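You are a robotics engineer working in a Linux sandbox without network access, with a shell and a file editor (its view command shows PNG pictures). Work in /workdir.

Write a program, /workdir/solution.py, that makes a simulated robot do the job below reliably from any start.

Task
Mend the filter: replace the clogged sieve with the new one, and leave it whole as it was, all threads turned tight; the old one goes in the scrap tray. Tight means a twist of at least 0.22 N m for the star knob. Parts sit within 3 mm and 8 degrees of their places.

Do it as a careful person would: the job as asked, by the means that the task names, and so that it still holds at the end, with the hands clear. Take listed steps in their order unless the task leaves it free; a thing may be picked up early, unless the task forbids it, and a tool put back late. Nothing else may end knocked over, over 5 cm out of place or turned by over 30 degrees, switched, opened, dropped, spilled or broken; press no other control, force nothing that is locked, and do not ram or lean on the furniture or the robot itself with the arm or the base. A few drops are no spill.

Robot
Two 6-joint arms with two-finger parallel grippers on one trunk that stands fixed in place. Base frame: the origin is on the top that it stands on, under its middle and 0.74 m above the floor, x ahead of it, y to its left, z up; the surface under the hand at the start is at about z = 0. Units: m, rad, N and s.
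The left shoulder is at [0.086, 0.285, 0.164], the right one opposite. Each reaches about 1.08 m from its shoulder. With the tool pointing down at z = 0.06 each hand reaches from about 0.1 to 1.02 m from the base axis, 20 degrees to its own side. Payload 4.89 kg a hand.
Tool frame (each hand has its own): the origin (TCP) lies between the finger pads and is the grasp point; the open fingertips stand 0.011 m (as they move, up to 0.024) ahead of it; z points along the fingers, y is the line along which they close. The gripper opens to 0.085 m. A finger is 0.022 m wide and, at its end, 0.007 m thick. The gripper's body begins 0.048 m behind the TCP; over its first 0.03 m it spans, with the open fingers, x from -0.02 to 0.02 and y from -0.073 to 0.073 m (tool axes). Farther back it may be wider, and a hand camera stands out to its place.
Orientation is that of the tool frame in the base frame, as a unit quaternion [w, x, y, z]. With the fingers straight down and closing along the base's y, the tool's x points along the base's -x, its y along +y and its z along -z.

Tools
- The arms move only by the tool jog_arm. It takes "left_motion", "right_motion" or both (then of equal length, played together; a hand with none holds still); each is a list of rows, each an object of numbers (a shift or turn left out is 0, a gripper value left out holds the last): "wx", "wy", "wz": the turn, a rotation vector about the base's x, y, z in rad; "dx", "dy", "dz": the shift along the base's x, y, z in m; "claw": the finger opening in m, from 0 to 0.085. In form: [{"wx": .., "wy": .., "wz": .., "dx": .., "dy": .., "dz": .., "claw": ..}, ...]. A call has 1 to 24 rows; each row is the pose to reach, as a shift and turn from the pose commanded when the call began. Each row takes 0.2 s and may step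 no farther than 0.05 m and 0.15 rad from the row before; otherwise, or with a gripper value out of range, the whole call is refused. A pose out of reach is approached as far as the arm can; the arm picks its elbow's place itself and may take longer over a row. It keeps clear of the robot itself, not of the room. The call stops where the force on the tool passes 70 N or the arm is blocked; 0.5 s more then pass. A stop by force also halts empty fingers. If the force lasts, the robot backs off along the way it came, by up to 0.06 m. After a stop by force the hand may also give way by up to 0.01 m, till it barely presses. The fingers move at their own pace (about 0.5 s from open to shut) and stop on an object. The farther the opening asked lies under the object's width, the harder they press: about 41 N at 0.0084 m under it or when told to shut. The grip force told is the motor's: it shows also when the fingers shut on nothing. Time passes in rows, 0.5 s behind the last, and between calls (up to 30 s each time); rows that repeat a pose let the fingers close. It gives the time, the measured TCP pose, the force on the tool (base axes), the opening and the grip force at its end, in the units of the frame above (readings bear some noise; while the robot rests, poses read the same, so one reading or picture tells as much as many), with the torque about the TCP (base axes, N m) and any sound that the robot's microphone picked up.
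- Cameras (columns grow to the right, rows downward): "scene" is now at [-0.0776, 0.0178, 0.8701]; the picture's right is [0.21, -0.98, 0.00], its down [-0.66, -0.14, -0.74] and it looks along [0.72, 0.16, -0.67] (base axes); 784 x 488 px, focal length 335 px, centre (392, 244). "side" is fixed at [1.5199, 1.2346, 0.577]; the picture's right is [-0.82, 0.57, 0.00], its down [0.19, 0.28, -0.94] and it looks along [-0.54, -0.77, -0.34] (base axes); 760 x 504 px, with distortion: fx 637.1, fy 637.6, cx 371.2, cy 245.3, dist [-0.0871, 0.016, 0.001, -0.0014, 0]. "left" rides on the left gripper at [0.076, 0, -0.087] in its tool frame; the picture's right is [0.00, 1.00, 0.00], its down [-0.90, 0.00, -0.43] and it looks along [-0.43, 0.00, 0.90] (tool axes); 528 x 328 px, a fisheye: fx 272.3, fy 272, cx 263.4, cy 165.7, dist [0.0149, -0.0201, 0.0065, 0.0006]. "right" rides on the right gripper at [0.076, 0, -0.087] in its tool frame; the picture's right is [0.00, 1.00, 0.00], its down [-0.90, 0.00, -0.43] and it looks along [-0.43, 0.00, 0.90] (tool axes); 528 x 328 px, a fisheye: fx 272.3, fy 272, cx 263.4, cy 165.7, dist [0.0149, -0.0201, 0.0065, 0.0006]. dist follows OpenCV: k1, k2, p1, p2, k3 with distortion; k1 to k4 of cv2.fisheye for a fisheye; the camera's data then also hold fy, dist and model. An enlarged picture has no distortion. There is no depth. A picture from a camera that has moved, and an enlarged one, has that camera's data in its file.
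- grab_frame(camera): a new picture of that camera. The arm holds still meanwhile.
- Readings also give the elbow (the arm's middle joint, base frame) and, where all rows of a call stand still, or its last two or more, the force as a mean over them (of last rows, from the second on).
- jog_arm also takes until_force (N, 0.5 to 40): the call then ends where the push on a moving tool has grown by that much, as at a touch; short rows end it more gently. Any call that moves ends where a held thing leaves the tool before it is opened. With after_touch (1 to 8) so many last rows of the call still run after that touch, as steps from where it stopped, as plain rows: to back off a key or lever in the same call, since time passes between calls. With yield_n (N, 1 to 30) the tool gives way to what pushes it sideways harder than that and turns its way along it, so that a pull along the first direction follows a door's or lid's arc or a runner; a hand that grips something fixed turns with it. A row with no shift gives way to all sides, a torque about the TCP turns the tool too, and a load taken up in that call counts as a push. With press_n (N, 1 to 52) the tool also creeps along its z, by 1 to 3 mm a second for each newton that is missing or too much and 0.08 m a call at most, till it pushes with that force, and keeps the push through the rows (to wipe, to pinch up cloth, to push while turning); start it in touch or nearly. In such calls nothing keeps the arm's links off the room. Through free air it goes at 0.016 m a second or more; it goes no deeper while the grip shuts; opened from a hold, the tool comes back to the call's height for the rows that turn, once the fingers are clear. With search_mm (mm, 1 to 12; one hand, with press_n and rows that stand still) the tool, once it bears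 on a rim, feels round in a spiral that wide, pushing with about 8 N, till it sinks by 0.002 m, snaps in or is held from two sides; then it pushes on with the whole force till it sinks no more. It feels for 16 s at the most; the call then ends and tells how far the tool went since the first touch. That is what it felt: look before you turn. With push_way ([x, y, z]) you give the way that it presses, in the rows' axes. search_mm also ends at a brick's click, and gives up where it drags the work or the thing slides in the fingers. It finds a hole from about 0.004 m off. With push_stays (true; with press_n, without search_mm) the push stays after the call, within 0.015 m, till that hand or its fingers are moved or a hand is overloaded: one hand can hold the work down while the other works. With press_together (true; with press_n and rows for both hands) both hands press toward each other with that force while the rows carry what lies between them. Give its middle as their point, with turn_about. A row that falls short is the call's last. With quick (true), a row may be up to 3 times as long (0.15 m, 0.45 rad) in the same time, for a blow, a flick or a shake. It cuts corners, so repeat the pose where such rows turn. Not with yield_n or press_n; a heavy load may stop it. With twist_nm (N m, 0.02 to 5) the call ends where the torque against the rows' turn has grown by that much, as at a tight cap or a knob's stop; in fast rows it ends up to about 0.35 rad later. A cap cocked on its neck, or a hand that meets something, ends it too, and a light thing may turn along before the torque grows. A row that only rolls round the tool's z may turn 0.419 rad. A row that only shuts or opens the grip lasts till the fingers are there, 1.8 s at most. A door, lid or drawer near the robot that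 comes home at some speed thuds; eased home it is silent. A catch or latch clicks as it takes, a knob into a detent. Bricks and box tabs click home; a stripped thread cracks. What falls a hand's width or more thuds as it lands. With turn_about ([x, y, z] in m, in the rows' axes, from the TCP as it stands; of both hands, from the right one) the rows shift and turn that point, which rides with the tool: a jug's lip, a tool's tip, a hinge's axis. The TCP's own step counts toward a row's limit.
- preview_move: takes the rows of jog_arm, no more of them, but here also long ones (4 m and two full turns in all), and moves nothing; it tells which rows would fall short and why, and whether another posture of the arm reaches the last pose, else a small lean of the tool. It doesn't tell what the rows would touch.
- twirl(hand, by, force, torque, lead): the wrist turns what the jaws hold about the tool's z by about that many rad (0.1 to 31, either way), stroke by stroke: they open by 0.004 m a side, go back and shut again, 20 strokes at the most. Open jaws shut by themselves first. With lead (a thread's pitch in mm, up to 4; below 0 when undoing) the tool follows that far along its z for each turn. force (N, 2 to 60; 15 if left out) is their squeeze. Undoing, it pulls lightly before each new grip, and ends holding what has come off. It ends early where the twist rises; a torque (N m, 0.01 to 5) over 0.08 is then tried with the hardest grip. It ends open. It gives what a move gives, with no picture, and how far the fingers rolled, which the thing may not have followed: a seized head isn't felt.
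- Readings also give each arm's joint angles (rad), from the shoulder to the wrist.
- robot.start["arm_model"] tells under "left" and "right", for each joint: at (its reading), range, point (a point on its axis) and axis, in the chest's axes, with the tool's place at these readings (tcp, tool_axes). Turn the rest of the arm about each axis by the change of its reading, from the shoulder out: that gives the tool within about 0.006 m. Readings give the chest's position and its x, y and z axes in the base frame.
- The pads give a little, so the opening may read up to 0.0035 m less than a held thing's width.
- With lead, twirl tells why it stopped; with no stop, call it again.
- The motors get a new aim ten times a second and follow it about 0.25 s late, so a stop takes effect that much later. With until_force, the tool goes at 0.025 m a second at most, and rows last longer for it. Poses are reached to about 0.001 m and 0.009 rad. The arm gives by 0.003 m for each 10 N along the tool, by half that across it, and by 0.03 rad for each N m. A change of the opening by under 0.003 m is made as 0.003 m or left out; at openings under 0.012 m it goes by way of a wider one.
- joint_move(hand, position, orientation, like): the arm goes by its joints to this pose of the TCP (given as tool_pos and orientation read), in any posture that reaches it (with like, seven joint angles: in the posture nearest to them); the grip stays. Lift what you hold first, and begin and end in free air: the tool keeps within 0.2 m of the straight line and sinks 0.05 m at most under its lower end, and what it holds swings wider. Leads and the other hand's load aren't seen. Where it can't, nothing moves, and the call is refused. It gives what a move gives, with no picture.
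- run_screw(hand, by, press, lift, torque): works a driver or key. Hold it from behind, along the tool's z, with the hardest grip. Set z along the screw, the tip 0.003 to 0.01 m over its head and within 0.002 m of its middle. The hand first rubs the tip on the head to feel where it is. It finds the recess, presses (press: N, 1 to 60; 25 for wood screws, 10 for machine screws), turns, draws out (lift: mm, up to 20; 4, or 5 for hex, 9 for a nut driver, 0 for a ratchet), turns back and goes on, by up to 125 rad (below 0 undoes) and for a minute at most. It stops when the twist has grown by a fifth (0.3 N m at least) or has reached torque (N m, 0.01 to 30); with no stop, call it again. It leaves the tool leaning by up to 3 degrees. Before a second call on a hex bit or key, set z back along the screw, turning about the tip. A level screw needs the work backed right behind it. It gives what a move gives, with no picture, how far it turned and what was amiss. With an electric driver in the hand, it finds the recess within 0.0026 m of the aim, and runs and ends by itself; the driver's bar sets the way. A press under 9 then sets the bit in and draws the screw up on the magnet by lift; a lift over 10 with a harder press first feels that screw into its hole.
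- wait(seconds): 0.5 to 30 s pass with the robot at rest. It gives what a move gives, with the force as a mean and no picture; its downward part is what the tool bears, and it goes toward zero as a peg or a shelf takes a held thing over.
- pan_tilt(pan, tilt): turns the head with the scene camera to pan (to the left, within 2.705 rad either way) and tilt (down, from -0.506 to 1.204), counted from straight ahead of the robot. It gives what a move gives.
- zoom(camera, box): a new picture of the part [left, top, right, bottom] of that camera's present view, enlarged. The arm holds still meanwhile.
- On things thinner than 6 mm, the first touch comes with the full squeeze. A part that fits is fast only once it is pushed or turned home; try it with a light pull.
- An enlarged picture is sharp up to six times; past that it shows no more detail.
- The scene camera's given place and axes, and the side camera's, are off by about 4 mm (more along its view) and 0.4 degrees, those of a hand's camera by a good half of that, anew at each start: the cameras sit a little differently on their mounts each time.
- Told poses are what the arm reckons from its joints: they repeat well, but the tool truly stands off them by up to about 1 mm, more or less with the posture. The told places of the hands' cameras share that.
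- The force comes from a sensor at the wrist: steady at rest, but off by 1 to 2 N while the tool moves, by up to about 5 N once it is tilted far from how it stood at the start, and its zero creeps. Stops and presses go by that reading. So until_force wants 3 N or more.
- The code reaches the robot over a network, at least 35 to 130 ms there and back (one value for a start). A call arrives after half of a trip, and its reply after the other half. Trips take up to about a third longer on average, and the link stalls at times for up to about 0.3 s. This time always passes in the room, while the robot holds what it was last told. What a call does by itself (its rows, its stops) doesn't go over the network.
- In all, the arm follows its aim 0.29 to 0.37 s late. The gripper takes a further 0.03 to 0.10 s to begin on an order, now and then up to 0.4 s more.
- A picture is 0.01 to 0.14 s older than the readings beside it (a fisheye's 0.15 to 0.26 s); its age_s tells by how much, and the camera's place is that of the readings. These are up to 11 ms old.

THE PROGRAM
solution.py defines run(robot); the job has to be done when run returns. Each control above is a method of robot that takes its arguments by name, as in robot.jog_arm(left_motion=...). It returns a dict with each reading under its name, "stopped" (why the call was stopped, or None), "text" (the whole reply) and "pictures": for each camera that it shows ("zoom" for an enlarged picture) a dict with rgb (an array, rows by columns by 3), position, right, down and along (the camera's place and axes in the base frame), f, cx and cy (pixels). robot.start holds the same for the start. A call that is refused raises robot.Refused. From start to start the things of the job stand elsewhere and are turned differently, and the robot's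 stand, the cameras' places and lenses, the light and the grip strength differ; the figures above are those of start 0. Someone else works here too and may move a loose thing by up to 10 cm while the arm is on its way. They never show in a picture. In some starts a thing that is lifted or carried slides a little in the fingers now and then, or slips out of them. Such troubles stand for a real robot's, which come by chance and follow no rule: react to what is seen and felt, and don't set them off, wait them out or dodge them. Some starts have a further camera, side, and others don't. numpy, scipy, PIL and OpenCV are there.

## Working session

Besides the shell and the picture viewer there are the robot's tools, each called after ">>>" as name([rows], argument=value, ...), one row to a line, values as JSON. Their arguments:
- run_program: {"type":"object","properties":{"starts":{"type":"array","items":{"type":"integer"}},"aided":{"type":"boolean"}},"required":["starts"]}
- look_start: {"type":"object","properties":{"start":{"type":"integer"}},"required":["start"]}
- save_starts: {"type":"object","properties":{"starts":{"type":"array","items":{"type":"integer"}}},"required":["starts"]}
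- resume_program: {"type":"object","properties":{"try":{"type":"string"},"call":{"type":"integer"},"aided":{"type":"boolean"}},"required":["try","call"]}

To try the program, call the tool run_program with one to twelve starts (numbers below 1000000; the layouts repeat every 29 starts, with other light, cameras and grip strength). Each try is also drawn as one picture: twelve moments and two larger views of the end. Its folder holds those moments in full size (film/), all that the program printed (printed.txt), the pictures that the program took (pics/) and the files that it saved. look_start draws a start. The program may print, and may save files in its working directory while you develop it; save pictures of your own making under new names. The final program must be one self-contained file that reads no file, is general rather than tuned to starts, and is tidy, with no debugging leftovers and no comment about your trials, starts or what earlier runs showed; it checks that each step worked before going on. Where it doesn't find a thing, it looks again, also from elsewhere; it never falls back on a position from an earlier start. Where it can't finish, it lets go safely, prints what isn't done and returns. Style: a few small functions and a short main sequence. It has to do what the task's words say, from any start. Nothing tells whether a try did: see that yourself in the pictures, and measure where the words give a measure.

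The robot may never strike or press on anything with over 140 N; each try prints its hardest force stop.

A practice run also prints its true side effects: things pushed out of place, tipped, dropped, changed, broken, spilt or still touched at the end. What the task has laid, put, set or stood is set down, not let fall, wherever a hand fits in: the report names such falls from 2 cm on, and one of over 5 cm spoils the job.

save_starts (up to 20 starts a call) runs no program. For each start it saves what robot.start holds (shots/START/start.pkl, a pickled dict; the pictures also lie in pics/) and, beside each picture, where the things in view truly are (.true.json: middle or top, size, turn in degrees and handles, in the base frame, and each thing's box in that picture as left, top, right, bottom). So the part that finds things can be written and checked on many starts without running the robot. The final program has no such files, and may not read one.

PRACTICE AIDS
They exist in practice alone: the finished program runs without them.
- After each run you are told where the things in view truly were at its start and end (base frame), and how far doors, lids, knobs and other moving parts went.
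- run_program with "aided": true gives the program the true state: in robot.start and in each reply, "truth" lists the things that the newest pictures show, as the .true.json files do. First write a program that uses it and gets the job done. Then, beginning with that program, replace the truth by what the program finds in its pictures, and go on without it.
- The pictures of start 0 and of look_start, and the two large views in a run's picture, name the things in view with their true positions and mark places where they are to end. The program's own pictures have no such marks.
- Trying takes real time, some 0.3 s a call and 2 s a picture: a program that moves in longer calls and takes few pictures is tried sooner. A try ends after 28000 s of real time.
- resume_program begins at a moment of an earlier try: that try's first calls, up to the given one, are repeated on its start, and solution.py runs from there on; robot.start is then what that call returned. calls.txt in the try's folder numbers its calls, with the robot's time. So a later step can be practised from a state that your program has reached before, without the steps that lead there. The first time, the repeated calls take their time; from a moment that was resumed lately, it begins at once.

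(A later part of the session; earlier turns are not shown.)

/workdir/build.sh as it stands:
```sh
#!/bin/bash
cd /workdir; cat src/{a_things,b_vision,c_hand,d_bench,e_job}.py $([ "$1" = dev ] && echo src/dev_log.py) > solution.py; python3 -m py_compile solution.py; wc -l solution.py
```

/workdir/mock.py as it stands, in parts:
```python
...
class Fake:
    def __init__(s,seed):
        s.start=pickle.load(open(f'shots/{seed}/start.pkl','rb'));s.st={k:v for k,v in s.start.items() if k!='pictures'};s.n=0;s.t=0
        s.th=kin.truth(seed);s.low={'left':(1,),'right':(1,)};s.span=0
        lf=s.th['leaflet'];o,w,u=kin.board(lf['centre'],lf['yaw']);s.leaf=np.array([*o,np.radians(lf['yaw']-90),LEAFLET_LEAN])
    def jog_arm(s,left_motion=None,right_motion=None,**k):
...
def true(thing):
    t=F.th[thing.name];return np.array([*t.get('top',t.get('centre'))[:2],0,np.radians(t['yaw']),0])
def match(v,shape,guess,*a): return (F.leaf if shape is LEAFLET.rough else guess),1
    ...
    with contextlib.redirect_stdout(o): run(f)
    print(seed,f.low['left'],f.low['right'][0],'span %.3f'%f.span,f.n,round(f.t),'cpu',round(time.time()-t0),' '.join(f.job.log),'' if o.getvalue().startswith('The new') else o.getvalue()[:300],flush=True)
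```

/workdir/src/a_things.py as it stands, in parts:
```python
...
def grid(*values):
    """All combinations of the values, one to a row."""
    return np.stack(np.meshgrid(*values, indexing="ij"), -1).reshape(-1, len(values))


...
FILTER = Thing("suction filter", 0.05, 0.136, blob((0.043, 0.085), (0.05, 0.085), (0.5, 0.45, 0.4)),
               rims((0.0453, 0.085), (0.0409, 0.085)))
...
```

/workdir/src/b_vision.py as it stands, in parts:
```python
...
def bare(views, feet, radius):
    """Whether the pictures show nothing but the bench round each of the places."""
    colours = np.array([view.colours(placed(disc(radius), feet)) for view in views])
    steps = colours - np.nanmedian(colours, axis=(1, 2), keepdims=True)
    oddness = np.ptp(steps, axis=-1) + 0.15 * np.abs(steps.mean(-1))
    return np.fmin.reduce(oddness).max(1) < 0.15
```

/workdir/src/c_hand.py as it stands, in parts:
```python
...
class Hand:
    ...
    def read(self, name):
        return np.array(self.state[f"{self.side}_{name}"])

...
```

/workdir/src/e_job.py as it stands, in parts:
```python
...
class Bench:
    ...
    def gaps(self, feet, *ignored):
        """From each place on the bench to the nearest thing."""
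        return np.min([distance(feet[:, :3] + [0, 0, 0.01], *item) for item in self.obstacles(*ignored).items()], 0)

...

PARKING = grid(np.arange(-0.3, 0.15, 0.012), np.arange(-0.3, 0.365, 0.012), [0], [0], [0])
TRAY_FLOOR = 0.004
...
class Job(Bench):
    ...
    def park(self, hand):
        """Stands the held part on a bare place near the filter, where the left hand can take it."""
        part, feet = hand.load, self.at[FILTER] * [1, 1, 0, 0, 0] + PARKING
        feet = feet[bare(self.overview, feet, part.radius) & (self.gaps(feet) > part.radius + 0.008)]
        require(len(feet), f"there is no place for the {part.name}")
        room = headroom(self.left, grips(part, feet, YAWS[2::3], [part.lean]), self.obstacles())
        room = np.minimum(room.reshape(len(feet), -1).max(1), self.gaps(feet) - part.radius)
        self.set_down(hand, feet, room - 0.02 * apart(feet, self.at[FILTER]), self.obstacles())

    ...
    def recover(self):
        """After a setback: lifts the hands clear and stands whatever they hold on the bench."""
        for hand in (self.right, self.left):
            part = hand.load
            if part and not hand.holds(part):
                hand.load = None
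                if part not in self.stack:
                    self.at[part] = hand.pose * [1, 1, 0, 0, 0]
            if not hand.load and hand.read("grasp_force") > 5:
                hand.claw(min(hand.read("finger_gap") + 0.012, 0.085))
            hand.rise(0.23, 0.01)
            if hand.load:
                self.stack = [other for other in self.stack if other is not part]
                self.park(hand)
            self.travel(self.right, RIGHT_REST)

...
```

```bash
cd /workdir && sed -i 's/LEAFLET_LEAN/.524/' mock.py && (OMP_NUM_THREADS=1 python3 mock.py $(seq 0 14) > /tmp/m1 2>&1 & OMP_NUM_THREADS=1 python3 mock.py $(seq 15 28) > /tmp/m2 2>&1; wait); cat /tmp/m1 /tmp/m2 | sed 's/np.float64//g'
```

```text
0 ((0.043), 'clogge') 0.091 span 0.808 152 190 cpu 9 l:sta 0.75,0.31 l:fil 0.80,0.39 l:spl 0.92,0.34 l:coa 0.74,0.09 l:clo 0.93,0.47 L-0.35 
1 ((0.073), '') 0.172 span 0.773 44 68 cpu 0  Setback: 'suction filter'.
Setback: 'suction filter'.
Setback: 'suction filter'.
Setback: 'suction filter'.
Setback: 'suction filter'.
Setback: 'suction filter'.
Stopped, as 'suction filter'. Not done: find the things; measure the filter; bring the new sieve within reach; take the star knob off; tak
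2 ((0.084), '') 0.091 span 0.773 44 67 cpu 0  Setback: 'suction filter'.
Setback: 'suction filter'.
Setback: 'suction filter'.
Setback: 'suction filter'.
Setback: 'suction filter'.
Setback: 'suction filter'.
Stopped, as 'suction filter'. Not done: find the things; measure the filter; bring the new sieve within reach; take the star knob off; tak
3 ((0.097), '') 0.144 span 0.773 44 67 cpu 0  Setback: 'suction filter'.
Setback: 'suction filter'.
Setback: 'suction filter'.
Setback: 'suction filter'.
Setback: 'suction filter'.
Setback: 'suction filter'.
Stopped, as 'suction filter'. Not done: find the things; measure the filter; bring the new sieve within reach; take the star knob off; tak
4 ((0.09), '') 0.13 span 0.773 44 67 cpu 0  Setback: 'suction filter'.
Setback: 'suction filter'.
Setback: 'suction filter'.
Setback: 'suction filter'.
Setback: 'suction filter'.
Setback: 'suction filter'.
Stopped, as 'suction filter'. Not done: find the things; measure the filter; bring the new sieve within reach; take the star knob off; tak
5 ((0.18), '') 0.131 span 0.773 44 67 cpu 0  Setback: 'suction filter'.
Setback: 'suction filter'.
Setback: 'suction filter'.
Setback: 'suction filter'.
Setback: 'suction filter'.
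Setback: 'suction filter'.
Stopped, as 'suction filter'. Not done: find the things; measure the filter; bring the new sieve within reach; take the star knob off; tak
6 ((0.14), '') 0.02 span 0.773 44 67 cpu 0  Setback: 'suction filter'.
Setback: 'suction filter'.
Setback: 'suction filter'.
Setback: 'suction filter'.
Setback: 'suction filter'.
Setback: 'suction filter'.
Stopped, as 'suction filter'. Not done: find the things; measure the filter; bring the new sieve within reach; take the star knob off; tak
7 ((0.14), '') 0.038 span 0.773 44 68 cpu 0  Setback: 'suction filter'.
Setback: 'suction filter'.
Setback: 'suction filter'.
Setback: 'suction filter'.
Setback: 'suction filter'.
Setback: 'suction filter'.
Stopped, as 'suction filter'. Not done: find the things; measure the filter; bring the new sieve within reach; take the star knob off; tak
8 ((0.041), '') 0.126 span 0.773 44 67 cpu 0  Setback: 'suction filter'.
Setback: 'suction filter'.
Setback: 'suction filter'.
Setback: 'suction filter'.
Setback: 'suction filter'.
Setback: 'suction filter'.
Stopped, as 'suction filter'. Not done: find the things; measure the filter; bring the new sieve within reach; take the star knob off; tak
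9 ((0.045), '') 0.245 span 0.773 44 67 cpu 0  Setback: 'suction filter'.
Setback: 'suction filter'.
Setback: 'suction filter'.
Setback: 'suction filter'.
Setback: 'suction filter'.
Setback: 'suction filter'.
Stopped, as 'suction filter'. Not done: find the things; measure the filter; bring the new sieve within reach; take the star knob off; tak
10 ((0.031), 'clogge') 0.048 span 0.808 155 219 cpu 7 r:new 0.81,0.07 L0.40 l:sta 0.84,0.51 l:fil 0.73,0.01 l:spl 0.91,0.55 l:coa 0.79,0.57 l:clo 0.95,0.43 L-0.35 
11 ((0.083), '') 0.105 span 0.773 44 67 cpu 0  Setback: 'suction filter'.
Setback: 'suction filter'.
Setback: 'suction filter'.
Setback: 'suction filter'.
Setback: 'suction filter'.
Setback: 'suction filter'.
Stopped, as 'suction filter'. Not done: find the things; measure the filter; bring the new sieve within reach; take the star knob off; tak
12 ((0.018), '') 0.166 span 0.773 44 67 cpu 0  Setback: 'suction filter'.
Setback: 'suction filter'.
Setback: 'suction filter'.
Setback: 'suction filter'.
Setback: 'suction filter'.
Setback: 'suction filter'.
Stopped, as 'suction filter'. Not done: find the things; measure the filter; bring the new sieve within reach; take the star knob off; tak
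13 ((0.156), '') 0.117 span 0.773 44 68 cpu 0  Setback: 'suction filter'.
Setback: 'suction filter'.
Setback: 'suction filter'.
Setback: 'suction filter'.
Setback: 'suction filter'.
Setback: 'suction filter'.
Stopped, as 'suction filter'. Not done: find the things; measure the filter; bring the new sieve within reach; take the star knob off; tak
14 ((0.145), '') 0.092 span 0.773 44 67 cpu 0  Setback: 'suction filter'.
Setback: 'suction filter'.
Setback: 'suction filter'.
Setback: 'suction filter'.
Setback: 'suction filter'.
Setback: 'suction filter'.
Stopped, as 'suction filter'. Not done: find the things; measure the filter; bring the new sieve within reach; take the star knob off; tak
15 ((0.091), '') 0.1 span 0.773 44 68 cpu 0  Setback: 'suction filter'.
Setback: 'suction filter'.
Setback: 'suction filter'.
Setback: 'suction filter'.
Setback: 'suction filter'.
Setback: 'suction filter'.
Stopped, as 'suction filter'. Not done: find the things; measure the filter; bring the new sieve within reach; take the star knob off; tak
16 ((0.139), '') 0.106 span 0.773 44 67 cpu 0  Setback: 'suction filter'.
Setback: 'suction filter'.
Setback: 'suction filter'.
Setback: 'suction filter'.
Setback: 'suction filter'.
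Setback: 'suction filter'.
Stopped, as 'suction filter'. Not done: find the things; measure the filter; bring the new sieve within reach; take the star knob off; tak
17 ((0.087), '') 0.195 span 0.773 44 67 cpu 0  Setback: 'suction filter'.
Setback: 'suction filter'.
Setback: 'suction filter'.
Setback: 'suction filter'.
Setback: 'suction filter'.
Setback: 'suction filter'.
Stopped, as 'suction filter'. Not done: find the things; measure the filter; bring the new sieve within reach; take the star knob off; tak
18 ((0.133), '') 0.074 span 0.773 44 68 cpu 0  Setback: 'suction filter'.
Setback: 'suction filter'.
Setback: 'suction filter'.
Setback: 'suction filter'.
Setback: 'suction filter'.
Setback: 'suction filter'.
Stopped, as 'suction filter'. Not done: find the things; measure the filter; bring the new sieve within reach; take the star knob off; tak
19 ((0.087), '') 0.238 span 0.773 44 67 cpu 0  Setback: 'suction filter'.
Setback: 'suction filter'.
Setback: 'suction filter'.
Setback: 'suction filter'.
Setback: 'suction filter'.
Setback: 'suction filter'.
Stopped, as 'suction filter'. Not done: find the things; measure the filter; bring the new sieve within reach; take the star knob off; tak
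20 ((0.026), '') 0.123 span 0.773 44 68 cpu 0  Setback: 'suction filter'.
Setback: 'suction filter'.
Setback: 'suction filter'.
Setback: 'suction filter'.
Setback: 'suction filter'.
Setback: 'suction filter'.
Stopped, as 'suction filter'. Not done: find the things; measure the filter; bring the new sieve within reach; take the star knob off; tak
21 ((0.124), '') 0.168 span 0.773 44 67 cpu 0  Setback: 'suction filter'.
Setback: 'suction filter'.
Setback: 'suction filter'.
Setback: 'suction filter'.
Setback: 'suction filter'.
Setback: 'suction filter'.
Stopped, as 'suction filter'. Not done: find the things; measure the filter; bring the new sieve within reach; take the star knob off; tak
22 ((0.134), '') 0.077 span 0.773 44 67 cpu 0  Setback: 'suction filter'.
Setback: 'suction filter'.
Setback: 'suction filter'.
Setback: 'suction filter'.
Setback: 'suction filter'.
Setback: 'suction filter'.
Stopped, as 'suction filter'. Not done: find the things; measure the filter; bring the new sieve within reach; take the star knob off; tak
23 ((0.033), 'clogge') 0.055 span 0.808 155 207 cpu 10 l:sta 0.75,0.31 l:fil 0.94,0.35 l:spl 0.75,0.07 l:coa 0.76,-0.03 l:clo 0.83,0.44 L-0.35 
24 ((0.094), '') 0.187 span 0.773 44 67 cpu 0  Setback: 'suction filter'.
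Setback: 'suction filter'.
Setback: 'suction filter'.
Setback: 'suction filter'.
Setback: 'suction filter'.
Setback: 'suction filter'.
Stopped, as 'suction filter'. Not done: find the things; measure the filter; bring the new sieve within reach; take the star knob off; tak
25 ((0.053), '') 0.156 span 0.773 44 68 cpu 0  Setback: 'suction filter'.
Setback: 'suction filter'.
Setback: 'suction filter'.
Setback: 'suction filter'.
Setback: 'suction filter'.
Setback: 'suction filter'.
Stopped, as 'suction filter'. Not done: find the things; measure the filter; bring the new sieve within reach; take the star knob off; tak
26 ((0.123), '') 0.084 span 0.773 44 67 cpu 0  Setback: 'suction filter'.
Setback: 'suction filter'.
Setback: 'suction filter'.
Setback: 'suction filter'.
Setback: 'suction filter'.
Setback: 'suction filter'.
Stopped, as 'suction filter'. Not done: find the things; measure the filter; bring the new sieve within reach; take the star knob off; tak
27 ((0.11), '') 0.042 span 0.773 44 67 cpu 0  Setback: 'suction filter'.
Setback: 'suction filter'.
Setback: 'suction filter'.
Setback: 'suction filter'.
Setback: 'suction filter'.
Setback: 'suction filter'.
Stopped, as 'suction filter'. Not done: find the things; measure the filter; bring the new sieve within reach; take the star knob off; tak
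28 ((0.089), '') 0.021 span 0.773 44 68 cpu 0  Setback: 'suction filter'.
Setback: 'suction filter'.
Setback: 'suction filter'.
Setback: 'suction filter'.
Setback: 'suction filter'.
Setback: 'suction filter'.
Stopped, as 'suction filter'. Not done: find the things; measure the filter; bring the new sieve within reach; take the star knob off; tak
```

```bash
cd /workdir && sed -i "s/t=F.th\[thing.name\]/t=F.th['star knob' if thing is FILTER else thing.name]/; s/o.getvalue()\[:300\]/repr(o.getvalue()[:90])/" mock.py && (OMP_NUM_THREADS=1 python3 mock.py $(seq 0 14) > /tmp/m1 2>&1 & OMP_NUM_THREADS=1 python3 mock.py $(seq 15 28) > /tmp/m2 2>&1; wait); cat /tmp/m1 /tmp/m2 | sed 's/np.float64//g; s/ l:/ /g; s/0\././g' | cut -c1-230
```

```text
0 ((.043), 'clogge') .091 span .808 152 190 cpu 13 sta .75,.31 fil .80,.39 spl .92,.34 coa .74,.09 clo .93,.47 L-.35 
1 ((.035), 'clogge') .121 span .808 166 217 cpu 13 r:new .90,.04 L.70 sta .75,.11 fil .78,.35 spl .79,.04 coa .69,.05 clo .95,.41 L-.35 
2 ((.036), 'clogge') .091 span .808 150 199 cpu 10 sta .75,.31 fil .72,.13 spl .84,.37 coa .69,.23 clo .96,.40 L-.35 
3 ((.038), 'clogge') .071 span .808 162 213 cpu 9 r:new .88,.04 L.60 sta .75,.11 fil .78,.35 spl .78,.04 coa .80,.46 clo .93,.41 L-.35 
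4 ((.032), 'coarse') .035 span .808 150 209 cpu 7 r:new .82,.04 L.40 sta .81,.38 fil .80,.47 spl .93,.52 coa .69,.53 clo .93,.40 L-.35 
5 ((.041), 'clogge') .109 span .808 162 217 cpu 10 r:new .91,.04 L.70 sta .75,.11 fil .74,.33 spl .80,.04 coa .74,.44 clo .88,.43 L-.35 
6 ((.033), 'clogge') .02 span .808 148 192 cpu 8 sta .94,.35 fil .79,-.05 spl .74,.29 coa .93,.50 clo .82,.42 L-.35 
7 ((.039), 'clogge') .038 span .808 153 205 cpu 9 sta .75,.31 fil .93,.37 spl .81,.37 coa .72,.38 clo .82,.49 L-.35 
8 ((.041), '') .126 span .808 154 204 cpu 9 sta .75,.31 fil .92,.37 spl .72,.15 coa .81,.04 clo .85,.51 L-.35 
9 ((.034), 'clogge') .245 span .808 144 188 cpu 9 sta .80,.34 fil .72,.13 spl .79,.05 coa .70,.02 clo .85,.46 L-.35 
10 ((.031), 'clogge') .048 span .808 155 219 cpu 8 r:new .81,.07 L.40 sta .84,.51 fil .73,.01 spl .91,.55 coa .79,.57 clo .95,.43 L-.35 
11 ((.039), 'clogge') .053 span .808 164 218 cpu 11 r:new .91,.04 L.70 sta .75,.11 fil .74,.33 spl .80,.04 coa .72,.01 clo .87,.44 L-.35 
12 ((.018), '') .166 span .808 148 197 cpu 12 sta .73,.11 fil .78,.03 spl .94,.47 coa .68,-.03 clo .82,.42 L-.35 
13 ((.038), 'clogge') .103 span .808 163 221 cpu 15 r:new .90,.04 L.30 sta .75,.11 fil .78,.35 spl .90,.38 coa .79,.04 clo .84,.53 L-.35 
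14 ((.043), 'clogge') .092 span .808 150 187 cpu 10 sta .75,.31 fil .72,.13 spl .92,.34 coa .69,.23 clo .87,.49 L-.35 
15 ((.032), 'clogge') .1 span .803 151 208 cpu 15 sta .96,.37 fil .80,.42 spl .84,.51 coa .73,.51 clo .97,.49 L-.35 
16 ((.05), 'clogge') .106 span .808 150 188 cpu 9 sta .73,.28 fil .72,.13 spl .70,.35 coa .73,.02 clo .82,.40 L-.35 
17 ((.032), 'clogge') .093 span .808 158 216 cpu 10 r:new .88,.04 L.60 sta .75,.11 fil .78,.02 spl .70,-.05 coa .76,.56 clo .85,.46 L-.35 
18 ((.015), 'clogge') .074 span .809 150 201 cpu 18 sta .75,.31 fil .85,.04 spl .72,.15 coa .76,.39 clo .91,.43 L-.35 
19 ((.031), 'clogge') .094 span .808 148 209 cpu 8 r:new .80,.07 sta .85,.37 fil .70,.03 spl .80,.43 coa .78,.53 clo .90,.51 L-.35 
20 ((.026), '') .032 span .808 158 224 cpu 11 r:new .68,-.07 L.30 sta .84,.37 fil .80,.52 spl .90,.57 coa .61,.55 clo .94,.45 L-.35 
21 ((.035), 'clogge') .123 span .808 166 217 cpu 11 r:new .91,.04 L.60 sta .75,.11 fil .75,.34 spl .80,.04 coa .70,.04 clo .84,.47 L-.35 
22 ((.03), 'coarse') .077 span .802 146 203 cpu 9 sta .81,.12 fil .75,.58 spl .94,.56 coa .58,.62 clo .85,.48 L-.35 
23 ((.033), 'clogge') .055 span .808 155 207 cpu 11 sta .75,.31 fil .94,.35 spl .75,.07 coa .76,-.03 clo .83,.44 L-.35 
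24 ((.051), 'clogge') .187 span .808 150 200 cpu 10 sta .74,.29 fil .72,.13 spl .69,.23 coa .82,.05 clo .82,.42 L-.35 
25 ((.021), 'clogge') .084 span .808 164 237 cpu 15 r:new .81,.05 L.20 sta .56,.51 fil .75,-.03 spl .62,.57 coa .67,-.09 clo .87,.50 L-.35 
26 ((.033), 'clogge') .04 span .808 154 214 cpu 9 r:new .91,.04 L.70 sta .75,.33 fil .79,.41 spl .80,.52 coa .69,.50 clo .92,.43 L-.35 
27 ((.031), 'clogge') .042 span .808 148 200 cpu 11 sta .78,.34 fil .69,.38 spl .78,.44 coa .69,.49 clo .91,.43 L-.35 
28 ((.039), 'clogge') .021 span .808 148 191 cpu 10 sta .75,.31 fil .80,.39 spl .78,.07 coa .69,.37 clo .96,.40 L-.35 
```

```bash
cd /workdir && python3 - <<'E'
p='/workdir/src/e_job.py';s=open(p).read()
s=s.replace("PARKING = grid(np.arange(-0.3, 0.15, 0.012), np.arange(-0.3, 0.365, 0.012), [0], [0], [0])","PARKING = grid(np.arange(0.56, 1.01, 0.012), np.arange(-0.09, 0.58, 0.012), [0], [0], [0])")
s=s.replace('''        part, feet = hand.load, self.at[FILTER] * [1, 1, 0, 0, 0] + PARKING
        feet = feet[bare(self.overview, feet, part.radius) & (self.gaps(feet) > part.radius + 0.008)]
''','''        part = hand.load
        feet = PARKING[bare(self.overview, PARKING, part.radius) & (self.gaps(PARKING) > part.radius + 0.008)]
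''')
open(p,'w').write(s)
E
./build.sh dev
```

```text
777 solution.py
```

>>> run_program(starts=[58,59,62,68,76,78,80,83], aided=true)

```text
start 58: the program ran to its end; ended at 1539 s after 569 calls; force stops 0; side effects: none; picture: runs/014_start58/film.png
truly, at the start (base frame, m): new sieve middle [0.781, 0.002, 0.026], turned 71.0 degrees; coarse strainer middle [0.86, 0.21, 0.075], turned 90.0 degrees; splash baffle middle [0.86, 0.21, 0.093], turned 90.0 degrees; filter lid middle [0.86, 0.21, 0.099], turned 90.0 degrees; star knob middle [0.86, 0.21, 0.131], turned 90.0 degrees; scrap tray top [0.926, 0.465, 0.004], turned 94.0 degrees; leaflet middle [0.557, 0.242, 0.133], turned 94.0 degrees; mask box middle [0.48, -0.29, 0.04], turned 94.0 degrees
truly, at the end (base frame, m): new sieve middle [0.842, 0.212, 0.04], turned -12.0 degrees; coarse strainer middle [0.843, 0.212, 0.075], turned 9.0 degrees; splash baffle middle [0.843, 0.212, 0.093], turned 8.0 degrees; filter lid middle [0.842, 0.212, 0.099], turned 10.0 degrees; star knob middle [0.843, 0.212, 0.131], turned -172.0 degrees; clogged sieve middle [0.927, 0.466, 0.03], turned 90.0 degrees; scrap tray top [0.926, 0.465, 0.004], turned 94.0 degrees; mask box middle [0.48, -0.29, 0.04], turned 94.0 degrees; pumice tub middle [0.286, -0.56, 0.05], turned -70.0 degrees
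Setback: the fingers missed the filter lid.
Setback: the star knob does not get tight.
Setback: the star knob does not get tight.
Setback: the star knob does not get tight.
Setback: the star knob does not get tight.
Setback: the star knob does not get tight.
Setback: the star knob does not get tight.
Stopped, as the star knob does not get tight. Not done: screw the star knob tight; take the hands clear.

start 59: the program ran to its end; ended at 1542 s after 582 calls; force stops 0; side effects: none; picture: runs/014_start59/film.png
truly, at the start (base frame, m): new sieve middle [1.003, 0.014, 0.026], turned 44.0 degrees; splash baffle middle [0.86, 0.21, 0.093], turned 90.0 degrees; filter lid middle [0.86, 0.21, 0.099], turned 90.0 degrees; star knob middle [0.86, 0.21, 0.131], turned 90.0 degrees; scrap tray top [0.946, 0.415, 0.004], turned 71.0 degrees; leaflet middle [0.564, 0.295, 0.133], turned 74.0 degrees; mask box middle [0.48, -0.29, 0.04], turned 94.0 degrees
truly, at the end (base frame, m): new sieve middle [0.839, 0.213, 0.04], turned -56.0 degrees; coarse strainer middle [0.84, 0.213, 0.075], turned 12.0 degrees; splash baffle middle [0.84, 0.213, 0.093], turned 12.0 degrees; filter lid middle [0.84, 0.213, 0.099], turned 12.0 degrees; star knob middle [0.84, 0.213, 0.131], turned -166.0 degrees; clogged sieve middle [0.947, 0.413, 0.03], turned 90.0 degrees; scrap tray top [0.946, 0.415, 0.004], turned 71.0 degrees; mask box middle [0.48, -0.29, 0.04], turned 94.0 degrees; pumice tub middle [0.286, -0.56, 0.05], turned -70.0 degrees
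Setback: the star knob does not get tight.
Setback: the star knob does not get tight.
Setback: the star knob does not get tight.
Setback: the star knob does not get tight.
Setback: the star knob does not get tight.
Setback: the star knob does not get tight.
Stopped, as the star knob does not get tight. Not done: screw the star knob tight; take the hands clear.

start 62: the program ran to its end; ended at 1554 s after 583 calls; force stops 0; side effects: none; picture: runs/014_start62/film.png
truly, at the start (base frame, m): new sieve middle [0.959, -0.044, 0.026], turned -97.0 degrees; coarse strainer middle [0.86, 0.21, 0.075], turned 90.0 degrees; splash baffle middle [0.86, 0.21, 0.093], turned 90.0 degrees; filter lid middle [0.86, 0.21, 0.099], turned 90.0 degrees; star knob middle [0.86, 0.21, 0.131], turned 90.0 degrees; scrap tray top [0.926, 0.402, 0.004], turned 76.0 degrees; mask box middle [0.48, -0.29, 0.04], turned 94.0 degrees; leaflet middle [0.617, 0.2, 0.133], turned 85.0 degrees; scrap tray middle [0.926, 0.402, 0.014], turned 76.0 degrees
truly, at the end (base frame, m): new sieve middle [0.837, 0.211, 0.04], turned 164.0 degrees; coarse strainer middle [0.838, 0.211, 0.075], turned 12.0 degrees; splash baffle middle [0.838, 0.211, 0.093], turned 12.0 degrees; filter lid middle [0.838, 0.211, 0.099], turned 11.0 degrees; star knob middle [0.838, 0.211, 0.131], turned 133.0 degrees; clogged sieve middle [0.928, 0.401, 0.03], turned 130.0 degrees; scrap tray top [0.926, 0.402, 0.004], turned 76.0 degrees; mask box middle [0.48, -0.29, 0.04], turned 94.0 degrees; pumice tub middle [0.286, -0.56, 0.05], turned -70.0 degrees
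Setback: the leaflet is not to be seen.
Setback: the star knob does not get tight.
Setback: the star knob does not get tight.
Setback: the star knob does not get tight.
Setback: the star knob does not get tight.
Setback: the star knob does not get tight.
Setback: the star knob does not get tight.
Stopped, as the star knob does not get tight. Not done: screw the star knob tight; take the hands clear.

start 68: the program ran to its end; ended at 1530 s after 566 calls; force stops 0; side effects: none; picture: runs/014_start68/film.png
truly, at the start (base frame, m): new sieve middle [0.928, 0.035, 0.026], turned 178.0 degrees; coarse strainer middle [0.86, 0.21, 0.075], turned 90.0 degrees; splash baffle middle [0.86, 0.21, 0.093], turned 90.0 degrees; filter lid middle [0.86, 0.21, 0.099], turned 90.0 degrees; star knob middle [0.86, 0.21, 0.131], turned 90.0 degrees; scrap tray top [0.956, 0.417, 0.004], turned 122.0 degrees; leaflet middle [0.631, 0.308, 0.133], turned 79.0 degrees; mask box middle [0.48, -0.29, 0.04], turned 94.0 degrees
truly, at the end (base frame, m): new sieve middle [0.833, 0.21, 0.04], turned 88.0 degrees; coarse strainer middle [0.833, 0.21, 0.075], turned 1.0 degrees; splash baffle middle [0.833, 0.21, 0.093], turned 0.0 degrees; filter lid middle [0.833, 0.21, 0.099], turned 1.0 degrees; star knob middle [0.833, 0.21, 0.13], turned 140.0 degrees; clogged sieve middle [0.947, 0.417, 0.03], turned 110.0 degrees; scrap tray top [0.956, 0.417, 0.004], turned 122.0 degrees; mask box middle [0.48, -0.29, 0.04], turned 94.0 degrees; pumice tub middle [0.286, -0.56, 0.05], turned -70.0 degrees
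Setback: the star knob does not get tight.
Setback: the star knob does not get tight.
Setback: the star knob does not get tight.
Setback: the star knob does not get tight.
Setback: the star knob does not get tight.
Setback: the star knob does not get tight.
Stopped, as the star knob does not get tight. Not done: screw the star knob tight; take the hands clear.

start 76: the program ran to its end; ended at 1522 s after 554 calls; force stops 0; side effects: none; picture: runs/014_start76/film.png
truly, at the start (base frame, m): new sieve middle [0.878, -0.077, 0.026], turned -52.0 degrees; coarse strainer middle [0.86, 0.21, 0.075], turned 90.0 degrees; splash baffle middle [0.86, 0.21, 0.093], turned 90.0 degrees; filter lid middle [0.86, 0.21, 0.099], turned 90.0 degrees; star knob middle [0.86, 0.21, 0.131], turned 90.0 degrees; scrap tray top [0.908, 0.427, 0.004], turned 62.0 degrees; leaflet middle [0.549, 0.192, 0.133], turned 91.0 degrees; mask box middle [0.48, -0.29, 0.04], turned 94.0 degrees
truly, at the end (base frame, m): new sieve middle [0.846, 0.213, 0.04], turned -132.0 degrees; coarse strainer middle [0.846, 0.213, 0.075], turned 10.0 degrees; splash baffle middle [0.846, 0.214, 0.093], turned -10.0 degrees; filter lid middle [0.846, 0.214, 0.099], turned 11.0 degrees; star knob middle [0.847, 0.214, 0.131], turned -170.0 degrees; clogged sieve middle [0.909, 0.429, 0.03], turned 89.0 degrees; scrap tray top [0.908, 0.427, 0.004], turned 62.0 degrees; mask box middle [0.48, -0.29, 0.04], turned 94.0 degrees; pumice tub middle [0.286, -0.56, 0.05], turned -70.0 degrees
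Setback: the star knob does not get tight.
Setback: the star knob does not get tight.
Setback: the star knob does not get tight.
Setback: the star knob does not get tight.
Setback: the star knob does not get tight.
Setback: the star knob does not get tight.
Stopped, as the star knob does not get tight. Not done: screw the star knob tight; take the hands clear.

start 78: the program ran to its end; ended at 1619 s after 569 calls; force stops 0; side effects: none; picture: runs/014_start78/film.png
truly, at the start (base frame, m): new sieve middle [0.919, 0.007, 0.026], turned -54.0 degrees; coarse strainer middle [0.86, 0.21, 0.075], turned 90.0 degrees; splash baffle middle [0.86, 0.21, 0.093], turned 90.0 degrees; filter lid middle [0.86, 0.21, 0.099], turned 90.0 degrees; star knob middle [0.86, 0.21, 0.131], turned 90.0 degrees; scrap tray top [0.938, 0.45, 0.004], turned 100.0 degrees; leaflet middle [0.654, 0.242, 0.133], turned 97.0 degrees; mask box middle [0.48, -0.29, 0.04], turned 94.0 degrees
truly, at the end (base frame, m): new sieve middle [0.848, 0.213, 0.04], turned -166.0 degrees; coarse strainer middle [0.847, 0.212, 0.075], turned -24.0 degrees; splash baffle middle [0.847, 0.212, 0.093], turned -1.0 degrees; filter lid middle [0.847, 0.213, 0.099], turned 0.0 degrees; star knob middle [0.847, 0.213, 0.131], turned 1.0 degrees; clogged sieve middle [0.94, 0.449, 0.03], turned 130.0 degrees; scrap tray top [0.938, 0.45, 0.004], turned 100.0 degrees; mask box middle [0.48, -0.29, 0.04], turned 94.0 degrees; pumice tub middle [0.286, -0.56, 0.05], turned -70.0 degrees
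Setback: the part slipped out of the fingers.
Setback: the star knob does not get tight.
Setback: the star knob does not get tight.
Setback: the star knob does not get tight.
Setback: the star knob does not get tight.
Setback: the star knob does not get tight.
Setback: the star knob does not get tight.
Stopped, as the star knob does not get tight. Not done: screw the star knob tight; take the hands clear.

start 80: the program ran to its end; ended at 681 s after 268 calls; force stops 0; side effects: none; picture: runs/014_start80/film.png
truly, at the start (base frame, m): new sieve middle [0.814, 0.029, 0.026], turned -141.0 degrees; splash baffle middle [0.86, 0.26, 0.093], turned 90.0 degrees; filter lid middle [0.86, 0.26, 0.099], turned 90.0 degrees; star knob middle [0.86, 0.26, 0.131], turned 90.0 degrees; scrap tray top [0.855, 0.485, 0.004], turned 122.0 degrees; leaflet middle [0.627, 0.299, 0.133], turned 97.0 degrees; mask box middle [0.48, -0.24, 0.04], turned 94.0 degrees
truly, at the end (base frame, m): new sieve middle [0.859, 0.261, 0.04], turned -141.0 degrees; coarse strainer middle [0.87, 0.078, 0.009], turned 90.0 degrees; splash baffle middle [0.739, 0.57, 0.009], turned 29.0 degrees; filter lid middle [0.752, -0.055, 0.021], turned 90.0 degrees; star knob middle [0.812, 0.126, 0.011], turned -120.0 degrees; clogged sieve middle [0.854, 0.486, 0.03], turned 110.0 degrees; scrap tray top [0.855, 0.485, 0.004], turned 122.0 degrees; pumice tub middle [0.286, -0.51, 0.05], turned -70.0 degrees
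Setback: there is no room to take the coarse strainer.
Setback: there is no room to take the coarse strainer.
Setback: there is no room to take the coarse strainer.
Setback: there is no room to take the coarse strainer.
Setback: there is no room to take the coarse strainer.
Setback: there is no room to take the coarse strainer.
Stopped, as there is no room to take the coarse strainer. Not done: put the coarse strainer in; put the splash baffle in; put the filter lid in; screw the star knob tight; take the hands clear.

start 83: the program ran to its end; ended at 1581 s after 582 calls; force stops 0; side effects: none; picture: runs/014_start83/film.png
truly, at the start (base frame, m): new sieve middle [0.904, -0.006, 0.026], turned 53.0 degrees; coarse strainer middle [0.86, 0.21, 0.075], turned 90.0 degrees; splash baffle middle [0.86, 0.21, 0.093], turned 90.0 degrees; filter lid middle [0.86, 0.21, 0.099], turned 90.0 degrees; star knob middle [0.86, 0.21, 0.131], turned 90.0 degrees; scrap tray top [0.873, 0.496, 0.004], turned 93.0 degrees; leaflet middle [0.627, 0.27, 0.133], turned 73.0 degrees; mask box middle [0.48, -0.29, 0.04], turned 94.0 degrees
truly, at the end (base frame, m): new sieve middle [0.842, 0.213, 0.04], turned -46.0 degrees; coarse strainer middle [0.843, 0.214, 0.075], turned 71.0 degrees; splash baffle middle [0.843, 0.214, 0.093], turned 11.0 degrees; filter lid middle [0.842, 0.214, 0.099], turned 8.0 degrees; star knob middle [0.842, 0.213, 0.13], turned 131.0 degrees; clogged sieve middle [0.876, 0.497, 0.03], turned 110.0 degrees; scrap tray top [0.873, 0.496, 0.004], turned 93.0 degrees; mask box middle [0.48, -0.29, 0.04], turned 94.0 degrees; pumice tub middle [0.286, -0.56, 0.05], turned -70.0 degrees
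Setback: the star knob does not get tight.
Setback: the star knob does not get tight.
Setback: the star knob does not get tight.
Setback: the star knob does not get tight.
Setback: the star knob does not get tight.
Setback: the star knob does not get tight.
Stopped, as the star knob does not get tight. Not done: screw the star knob tight; take the hands clear.
```

```bash
cd /workdir && sed -n '/>> screw_on/,$p' runs/014_start59/log.txt | grep -E "twi|SEARCH|LOC|HELD|low |SETB" | cut -c1-220 | head -32; echo; grep -h " twi " runs/011_start{0,10,15}/log.txt | cut -c1-200 | grep -v "': -12"
```

```text
243 602 LOC star knob [ 0.7753  0.0654 -0.0002  2.0944  0.    ] [0.99, 0.78, 0.78] moved 1 err [-0.7 -0.6 -0.7] tilt 0
246 607 low 0.2 0.0
253 615 LOC filter lid [0.8578 0.2093 0.0773 0.4995 0.    ] [0.96, 0.71, 0.71] moved 0 err [-0.2 -0.7 -0.7] tilt 0
253 615 HELD star knob [ 0.1 -0.5 -1.9] [0.79] err [ 0.6 -0.5 -2.2] tilt 1
256 620 low 5.4 0.014
257 631 SEARCH l 1 [0.8578 0.2094 0.1564] [2.099 0.007 0.   ] [-3.7, 1.4, 1.1] -0.03 0.0361 row 1 (left hand): it sank and bears again, or is held from two sides {'the left tool went since the first touch': [-0.0002, -0.
258 633 low 3.0 0.011
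259 677 twi l 0 [0.858  0.2092 0.1546] [-1.038 -0.004 -0.007] [-0.1, 0.2, -0.2] 0.03 0.054  {'fingers rolled': 12.566, 'strokes': 5}
263 681 LOC star knob [0.857  0.2094 0.1251 0.     0.    ] [0.99, 0.79, 0.86] moved 1 err [-1.   0.4 -0.4] tilt 0
266 686 low -0.1 0.0
268 739 twi l 0 [0.8574 0.2094 0.1531] [-2.092 -0.01   0.01 ] [0.2, 0.3, 0.1] 0.02 0.0543  {'fingers rolled': 12.566, 'strokes': 5}
272 742 LOC star knob [0.8565 0.2093 0.1231 0.0048 0.    ] [0.99, 0.83, 0.85] moved 1 err [-1.5  0.3  0.6] tilt 0
275 747 low -0.5 0.0
277 799 twi l 0 [0.8564 0.2089 0.1511] [-2.083  0.011  0.009] [0.2, 0.4, 0.2] 0.01 0.0543  {'fingers rolled': 12.566, 'strokes': 5}
281 802 LOC star knob [0.8565 0.2094 0.1205 0.0096 0.    ] [0.99, 0.85, 0.85] moved 0 err [-0.5 -0.6  0. ] tilt 0
284 807 low 0.2 0.0
286 821 twi l 0 [0.8565 0.2093 0.1502] [-2.226  0.009 -0.009] [0.4, 0.1, 0.4] 0.02 0.0543 the twist at the wrist rose to the torque asked for {'fingers rolled': 0.14, 'strokes': 2}
290 824 LOC star knob [ 0.8558  0.2094  0.1203 -0.1489  0.    ] [0.99, 0.86, 0.86] moved 1 err [-1.2 -0.6 -0.2] tilt 0
293 829 low 0.5 0.0
295 842 twi l 0 [0.8551 0.209  0.1505] [-2.274  0.001 -0.002] [0.3, 0.2, -0.5] 0.02 0.0543 the twist at the wrist rose to the torque asked for {'fingers rolled': 0.0, 'strokes': 2}
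299 846 LOC star knob [ 0.8554  0.2096  0.1202 -0.1921  0.    ] [0.98, 0.86, 0.86] moved 1 err [-0.6 -0.4 -0.3] tilt 0
302 850 low 0.5 0.0
304 864 twi l 0 [0.8548 0.2093 0.15  ] [-2.306  0.003  0.008] [0.1, 0.0, -0.4] 0.04 0.0543 the twist at the wrist rose to the torque asked for {'fingers rolled': 0.0, 'strokes': 2}
305 865 SETBACK the star knob does not get tight
309 869 LOC star knob [ 0.8546  0.2096  0.1202 -0.2305  0.    ] [0.99, 0.86, 0.86] moved 1 err [-0.4 -0.4 -0.3] tilt 0
312 874 low 0.2 0.0
314 895 twi l 0 [0.8548 0.2097 0.1497] [ 0.801 -0.001  0.002] [0.4, 0.2, -0.2] 0.02 0.0543 the twist at the wrist rose to the torque asked for {'fingers rolled': 0.0, 'strokes': 2}
318 898 LOC star knob [ 0.8543  0.2092  0.1202 -0.2642  0.    ] [0.97, 0.87, 0.87] moved 1 err [-0.7 -0.8 -0.3] tilt 0
321 903 low 0.4 0.0
323 916 twi l 0 [0.8537 0.2091 0.1498] [0.754 0.006 0.002] [0.0, 0.4, 0.0] 0.03 0.0543 the twist at the wrist rose to the torque asked for {'fingers rolled': 0.0, 'strokes': 2}
327 919 LOC star knob [ 0.8541  0.2097  0.1196 -0.3122  0.    ] [0.97, 0.86, 0.86] moved 1 err [ 0.1 -0.3 -0.9] tilt 0
330 924 low 0.0 0.0

267 637 twi l 0 [0.8582 0.2097 0.1628] [-2.087 -0.006  0.01 ] [0.3, -0.8, -0.4] -0.04 0.054  {'fingers rolled': 12.566, 'strokes': 5}
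279 700 twi l 0 [0.8585 0.2094 0.156 ] [-2.078  0.005 -0.009] [-0.2, -0.6, 0.1] -0.02 0.054  {'fingers rolled': 12.566, 'strokes': 5}
289 760 twi l 0 [0.8576 0.2102 0.1536] [-2.085 -0.018  0.003] [-0.2, -0.6, 0.1] -0.04 0.054  {'fingers rolled': 12.566, 'strokes': 5}
300 789 twi l 0 [0.8566 0.2099 0.1536] [ 0.838 -0.003 -0.003] [-0.1, -0.6, 0.3] -0.02 0.0544 the twist at the wrist rose to the torque asked for {'fingers rolled': 0.14, 'strokes': 2}
89 327 twi l 0 [0.8584 0.2097 0.1664] [ 2.622  0.001 -0.002] [0.3, -0.3, -0.5] -0.01 0.0359 it has come off its thread and is still held {'fingers rolled': -2.094, 'strokes': 2}
298 672 twi l 0 [0.8578 0.2102 0.1602] [-2.09  -0.003  0.001] [0.0, 0.1, -0.5] -0.01 0.054  {'fingers rolled': 12.566, 'strokes': 5}
311 734 twi l 0 [0.8572 0.2106 0.1565] [-2.099 -0.005  0.013] [0.5, -0.4, -0.5] 0.0 0.054  {'fingers rolled': 12.566, 'strokes': 5}
324 796 twi l 0 [0.8567 0.2107 0.1546] [-2.085 -0.005  0.013] [0.6, 0.3, -0.4] -0.01 0.054  {'fingers rolled': 12.566, 'strokes': 5}
336 824 twi l 0 [0.8562 0.2113 0.154 ] [0.884 0.002 0.001] [0.3, -0.2, -0.4] -0.02 0.054 the twist at the wrist rose to the torque asked for {'fingers rolled': 0.017, 'strokes': 2}
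265 630 twi l 0 [0.858  0.2603 0.1594] [-2.096 -0.01  -0.003] [0.3, 0.3, -0.6] -0.02 0.054  {'fingers rolled': 12.566, 'strokes': 5}
276 689 twi l 0 [0.8575 0.2601 0.1551] [-2.099 -0.007  0.005] [0.1, 0.0, -0.4] -0.02 0.054  {'fingers rolled': 12.566, 'strokes': 5}
287 749 twi l 0 [0.8572 0.2593 0.1551] [-2.087 -0.01  -0.003] [0.5, 0.6, -0.9] -0.02 0.0544  {'fingers rolled': 12.566, 'strokes': 5}
299 780 twi l 0 [0.8576 0.2609 0.1536] [ 0.909 -0.004  0.007] [0.0, 0.1, -0.7] -0.01 0.0544 the twist at the wrist rose to the torque asked for {'fingers rolled': 0.0, 'strokes': 2}
```

```bash
cd /workdir && grep -E "LOC|>> (fit|bring|pick|rec|set_a|park)|SETB|other" runs/014_start80/log.txt | cut -c1-200 | sed -n '14,62p'; echo; grep -m3 -B2 -A2 -E "SETB|other" runs/014_start62/log.txt | cut -c1-200; grep -B12 -A14 -m1 SETB runs/014_start78/log.txt | cut -c1-220
```

```text
77 310 >> park
84 323 >> set_aside splash baffle
87 327 LOC suction filter [ 0.8584  0.261   0.     -0.5524  0.    ] [0.85, 0.87, 0.87] moved 1 err [-0.6  1.   0. ] tilt 0
92 338 >> park
99 352 >> set_aside coarse strainer
102 357 LOC suction filter [ 0.8583  0.2607 -0.0004 -0.5524  0.    ] [0.86, 0.85, 0.85] moved 0 err [-0.7  0.7 -0.4] tilt 0
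107 368 >> park
119 386 LOC suction filter [ 0.8586  0.261  -0.0002 -0.5524  0.    ] [0.88, 0.84, 0.84] moved 0 err [-0.4  1.  -0.2] tilt 0
129 405 LOC scrap tray [ 0.8545  0.4859  0.     -1.0049  0.    ] [0.56, 0.67, 0.67] moved 9 err [-0.5  0.9  0. ] tilt 0
137 417 LOC scrap tray [ 0.8555  0.4854  0.0027 -1.0124  0.    ] [0.73, 0.82, 0.85] moved 1 err [0.5 0.4 2.7] tilt 0
137 417 >> fit new sieve
137 417 >> bring_near new sieve
137 417 >> pick new sieve
140 422 other scores [0.81]
140 422 LOC new sieve [0.8144 0.0292 0.0007 0.     0.    ] [0.85, 0.85, 0.85] moved 11 err [0.4 0.2 0.7] tilt 0
150 436 LOC suction filter [ 0.8586  0.2612 -0.0005 -0.5524  0.    ] [0.86, 0.81, 0.81] moved 0 err [-0.4  1.2 -0.5] tilt 0
157 452 >> fit coarse strainer
157 452 >> bring_near coarse strainer
158 455 >> pick coarse strainer
161 461 LOC coarse strainer [ 0.8731  0.0901 -0.0021  1.0472  0.    ] [0.98, 0.71, 0.71] moved 1 err [ 1.1  0.1 -2.1] tilt 0
166 468 >> park
172 482 >> pick coarse strainer
175 487 LOC coarse strainer [0.872  0.0786 0.     0.     0.    ] [0.99, 0.71, 0.71] moved 1 err [0.  0.6 0. ] tilt 0
175 487 SETBACK there is no room to take the coarse strainer
175 487 >> recover
177 491 >> fit coarse strainer
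177 491 >> bring_near coarse strainer
178 494 >> pick coarse strainer
181 501 LOC coarse strainer [ 0.872   0.0784 -0.0016  0.      0.    ] [0.99, 0.71, 0.71] moved 0 err [ 0.   0.4 -1.6] tilt 0
186 509 >> park
191 522 >> pick coarse strainer
194 526 LOC coarse strainer [0.8724 0.0783 0.0004 0.     0.    ] [0.99, 0.72, 0.72] moved 1 err [0.4 0.3 0.4] tilt 0
194 526 SETBACK there is no room to take the coarse strainer
194 526 >> recover
195 529 >> fit coarse strainer
195 529 >> bring_near coarse strainer
196 533 >> pick coarse strainer
199 538 LOC coarse strainer [ 0.8732  0.0779 -0.0021  0.      0.    ] [0.99, 0.7, 0.7] moved 1 err [ 1.2 -0.1 -2.1] tilt 0
204 546 >> park
209 559 >> pick coarse strainer
212 564 LOC coarse strainer [0.8717 0.0789 0.     0.     0.    ] [0.99, 0.71, 0.71] moved 1 err [-0.3 -0.1  0. ] tilt 0
212 564 SETBACK there is no room to take the coarse strainer
212 564 >> recover
213 567 >> fit coarse strainer
213 567 >> bring_near coarse strainer
214 570 >> pick coarse strainer
217 576 LOC coarse strainer [ 0.8732  0.0784 -0.0032  0.      0.    ] [0.99, 0.7, 0.71] moved 2 err [ 1.2 -0.6 -3.2] tilt 0
222 583 >> park
227 596 >> pick coarse strainer

12 20 jog l 7 [0.6341 0.4965 0.4802] [-0.082 -0.002 -0.006] [0.5, -0.3, 0.0] 0.01 0.0  
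13 20 jog l 1 [0.6342 0.496  0.4801] [-0.082 -0.    -0.006] [0.3, -0.6, 0.0] 0.01 0.0  
14 20 SETBACK the leaflet is not to be seen
14 20 >> recover
15 23 jog r 1 [ 0.4502 -0.45    0.4502] [0. 0. 0.] [0.3, 0.8, 0.6] 0.02 0.012  
--
30 43 jog l 11 [0.8851 0.2627 0.2407] [ 1.049 -0.007  0.   ] [-0.3, 0.0, 0.0] 0.02 0.0  
31 45 jog l 1 [0.8851 0.2615 0.2394] [ 1.049 -0.007  0.   ] [0.0, 0.7, 0.1] 0.03 0.0  
32 45 other scores [0.38, 0.47]
32 45 LOC star knob [0.8596 0.2105 0.1168 0.5283 0.    ] [0.98, 0.85, 0.86] moved 5 err [-0.4  0.5 -3.7] tilt 0
32 45 >> calibrate
--
166 481 jog l 10 [0.8141 0.1008 0.1918] [ 1.742 -0.004 -0.002] [0.2, 0.0, -0.1] 0.01 0.03  
167 482 jog l 1 [0.8141 0.1009 0.1918] [ 1.742 -0.001 -0.002] [-0.3, 0.1, -0.1] 0.01 0.03  
168 482 other scores [0.83]
168 482 LOC new sieve [0.8209 0.0418 0.0012 0.     0.    ] [0.87, 0.82, 0.82] moved 3 err [-0.1 -0.2  1.2] tilt 0
168 482 >> grasp new sieve
28 50 LOC new sieve [ 0.9213  0.0077 -0.0014  0.      0.    ] [0.76, 0.82, 0.82] moved 10 err [ 2.3  0.7 -1.4] tilt 0
28 50 >> grasp new sieve
29 52 jog r 1 [0.9168 0.0157 0.204 ] [ 0.348 -0.404 -0.006] [-1.3, 0.9, -1.1] -0.02 0.03  
30 53 jog r 3 [0.9186 0.0073 0.1008] [ 0.345 -0.302  0.002] [-1.3, 1.1, -0.7] -0.02 0.03  
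31 56 jog r 9 [0.9188 0.006  0.0593] [ 0.354 -0.302 -0.001] [-2.0, 0.0, -0.5] 0.04 0.03  
31 56 low -0.7 0.0
32 57 jog r 1 [0.9187 0.006  0.0595] [ 0.354 -0.302  0.001] [-2.5, 0.2, 0.1] 0.02 0.018  
33 58 jog r 3 [0.9185 0.0062 0.1093] [ 0.354 -0.3   -0.001] [-1.4, 0.1, -1.0] -0.01 0.018  
33 58 >> park
33 58 >> set_down
34 61 jog r 6 [ 0.7234 -0.0826  0.1242] [ 0.599 -0.298  0.   ] [-1.0, 0.4, -0.4] 0.01 0.018  
35 64 jog r 12 [ 0.5888 -0.0315  0.1317] [-0.35  -0.301  0.002] [-1.3, -0.2, -1.1] 0.08 0.0 row 10 (right hand): the held thing left the tool 
35 64 SETBACK the part slipped out of the fingers
35 64 >> recover
36 65 jog r 1 [ 0.5888 -0.0313  0.1319] [-0.352 -0.299  0.002] [-0.9, 0.2, -1.5] 0.06 0.012  
37 68 jog r 10 [ 0.5881 -0.0315  0.23  ] [-0.352 -0.299  0.002] [-1.4, -0.5, -2.0] 0.08 0.012  
38 72 jog r 13 [ 0.4501 -0.45    0.4498] [ 0.    -0.006  0.   ] [0.5, -0.3, -0.4] 0.03 0.012  
39 73 jog l 1 [0.6503 0.5204 0.4796] [ 0.    -0.002  0.   ] [0.4, 0.1, -0.1] 0.0 0.012  
39 73 >> bring_near new sieve
39 73 >> set_aside star knob
39 73 >> take star knob
40 76 jog l 11 [0.8902 0.2646 0.2397] [ 1.045 -0.002  0.003] [0.5, 0.2, -0.5] -0.01 0.012  
41 77 jog l 1 [0.8903 0.2647 0.2399] [ 1.045 -0.001  0.002] [0.3, 0.1, 0.1] 0.0 0.012  
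42 77 LOC star knob [0.8607 0.2099 0.1193 0.5283 0.    ] [0.99, 0.86, 0.86] moved 3 err [ 0.7 -0.1 -1.2] tilt 0
42 77 >> grasp star knob
43 79 jog l 1 [0.8903 0.2647 0.2399] [ 1.045 -0.001  0.002] [0.5, 0.2, -0.1] 0.0 0.0561  
44 81 jog l 5 [0.8608 0.21   0.1885] [0.53  0.001 0.002] [0.5, 0.2, 0.1] -0.01 0.0561  
```

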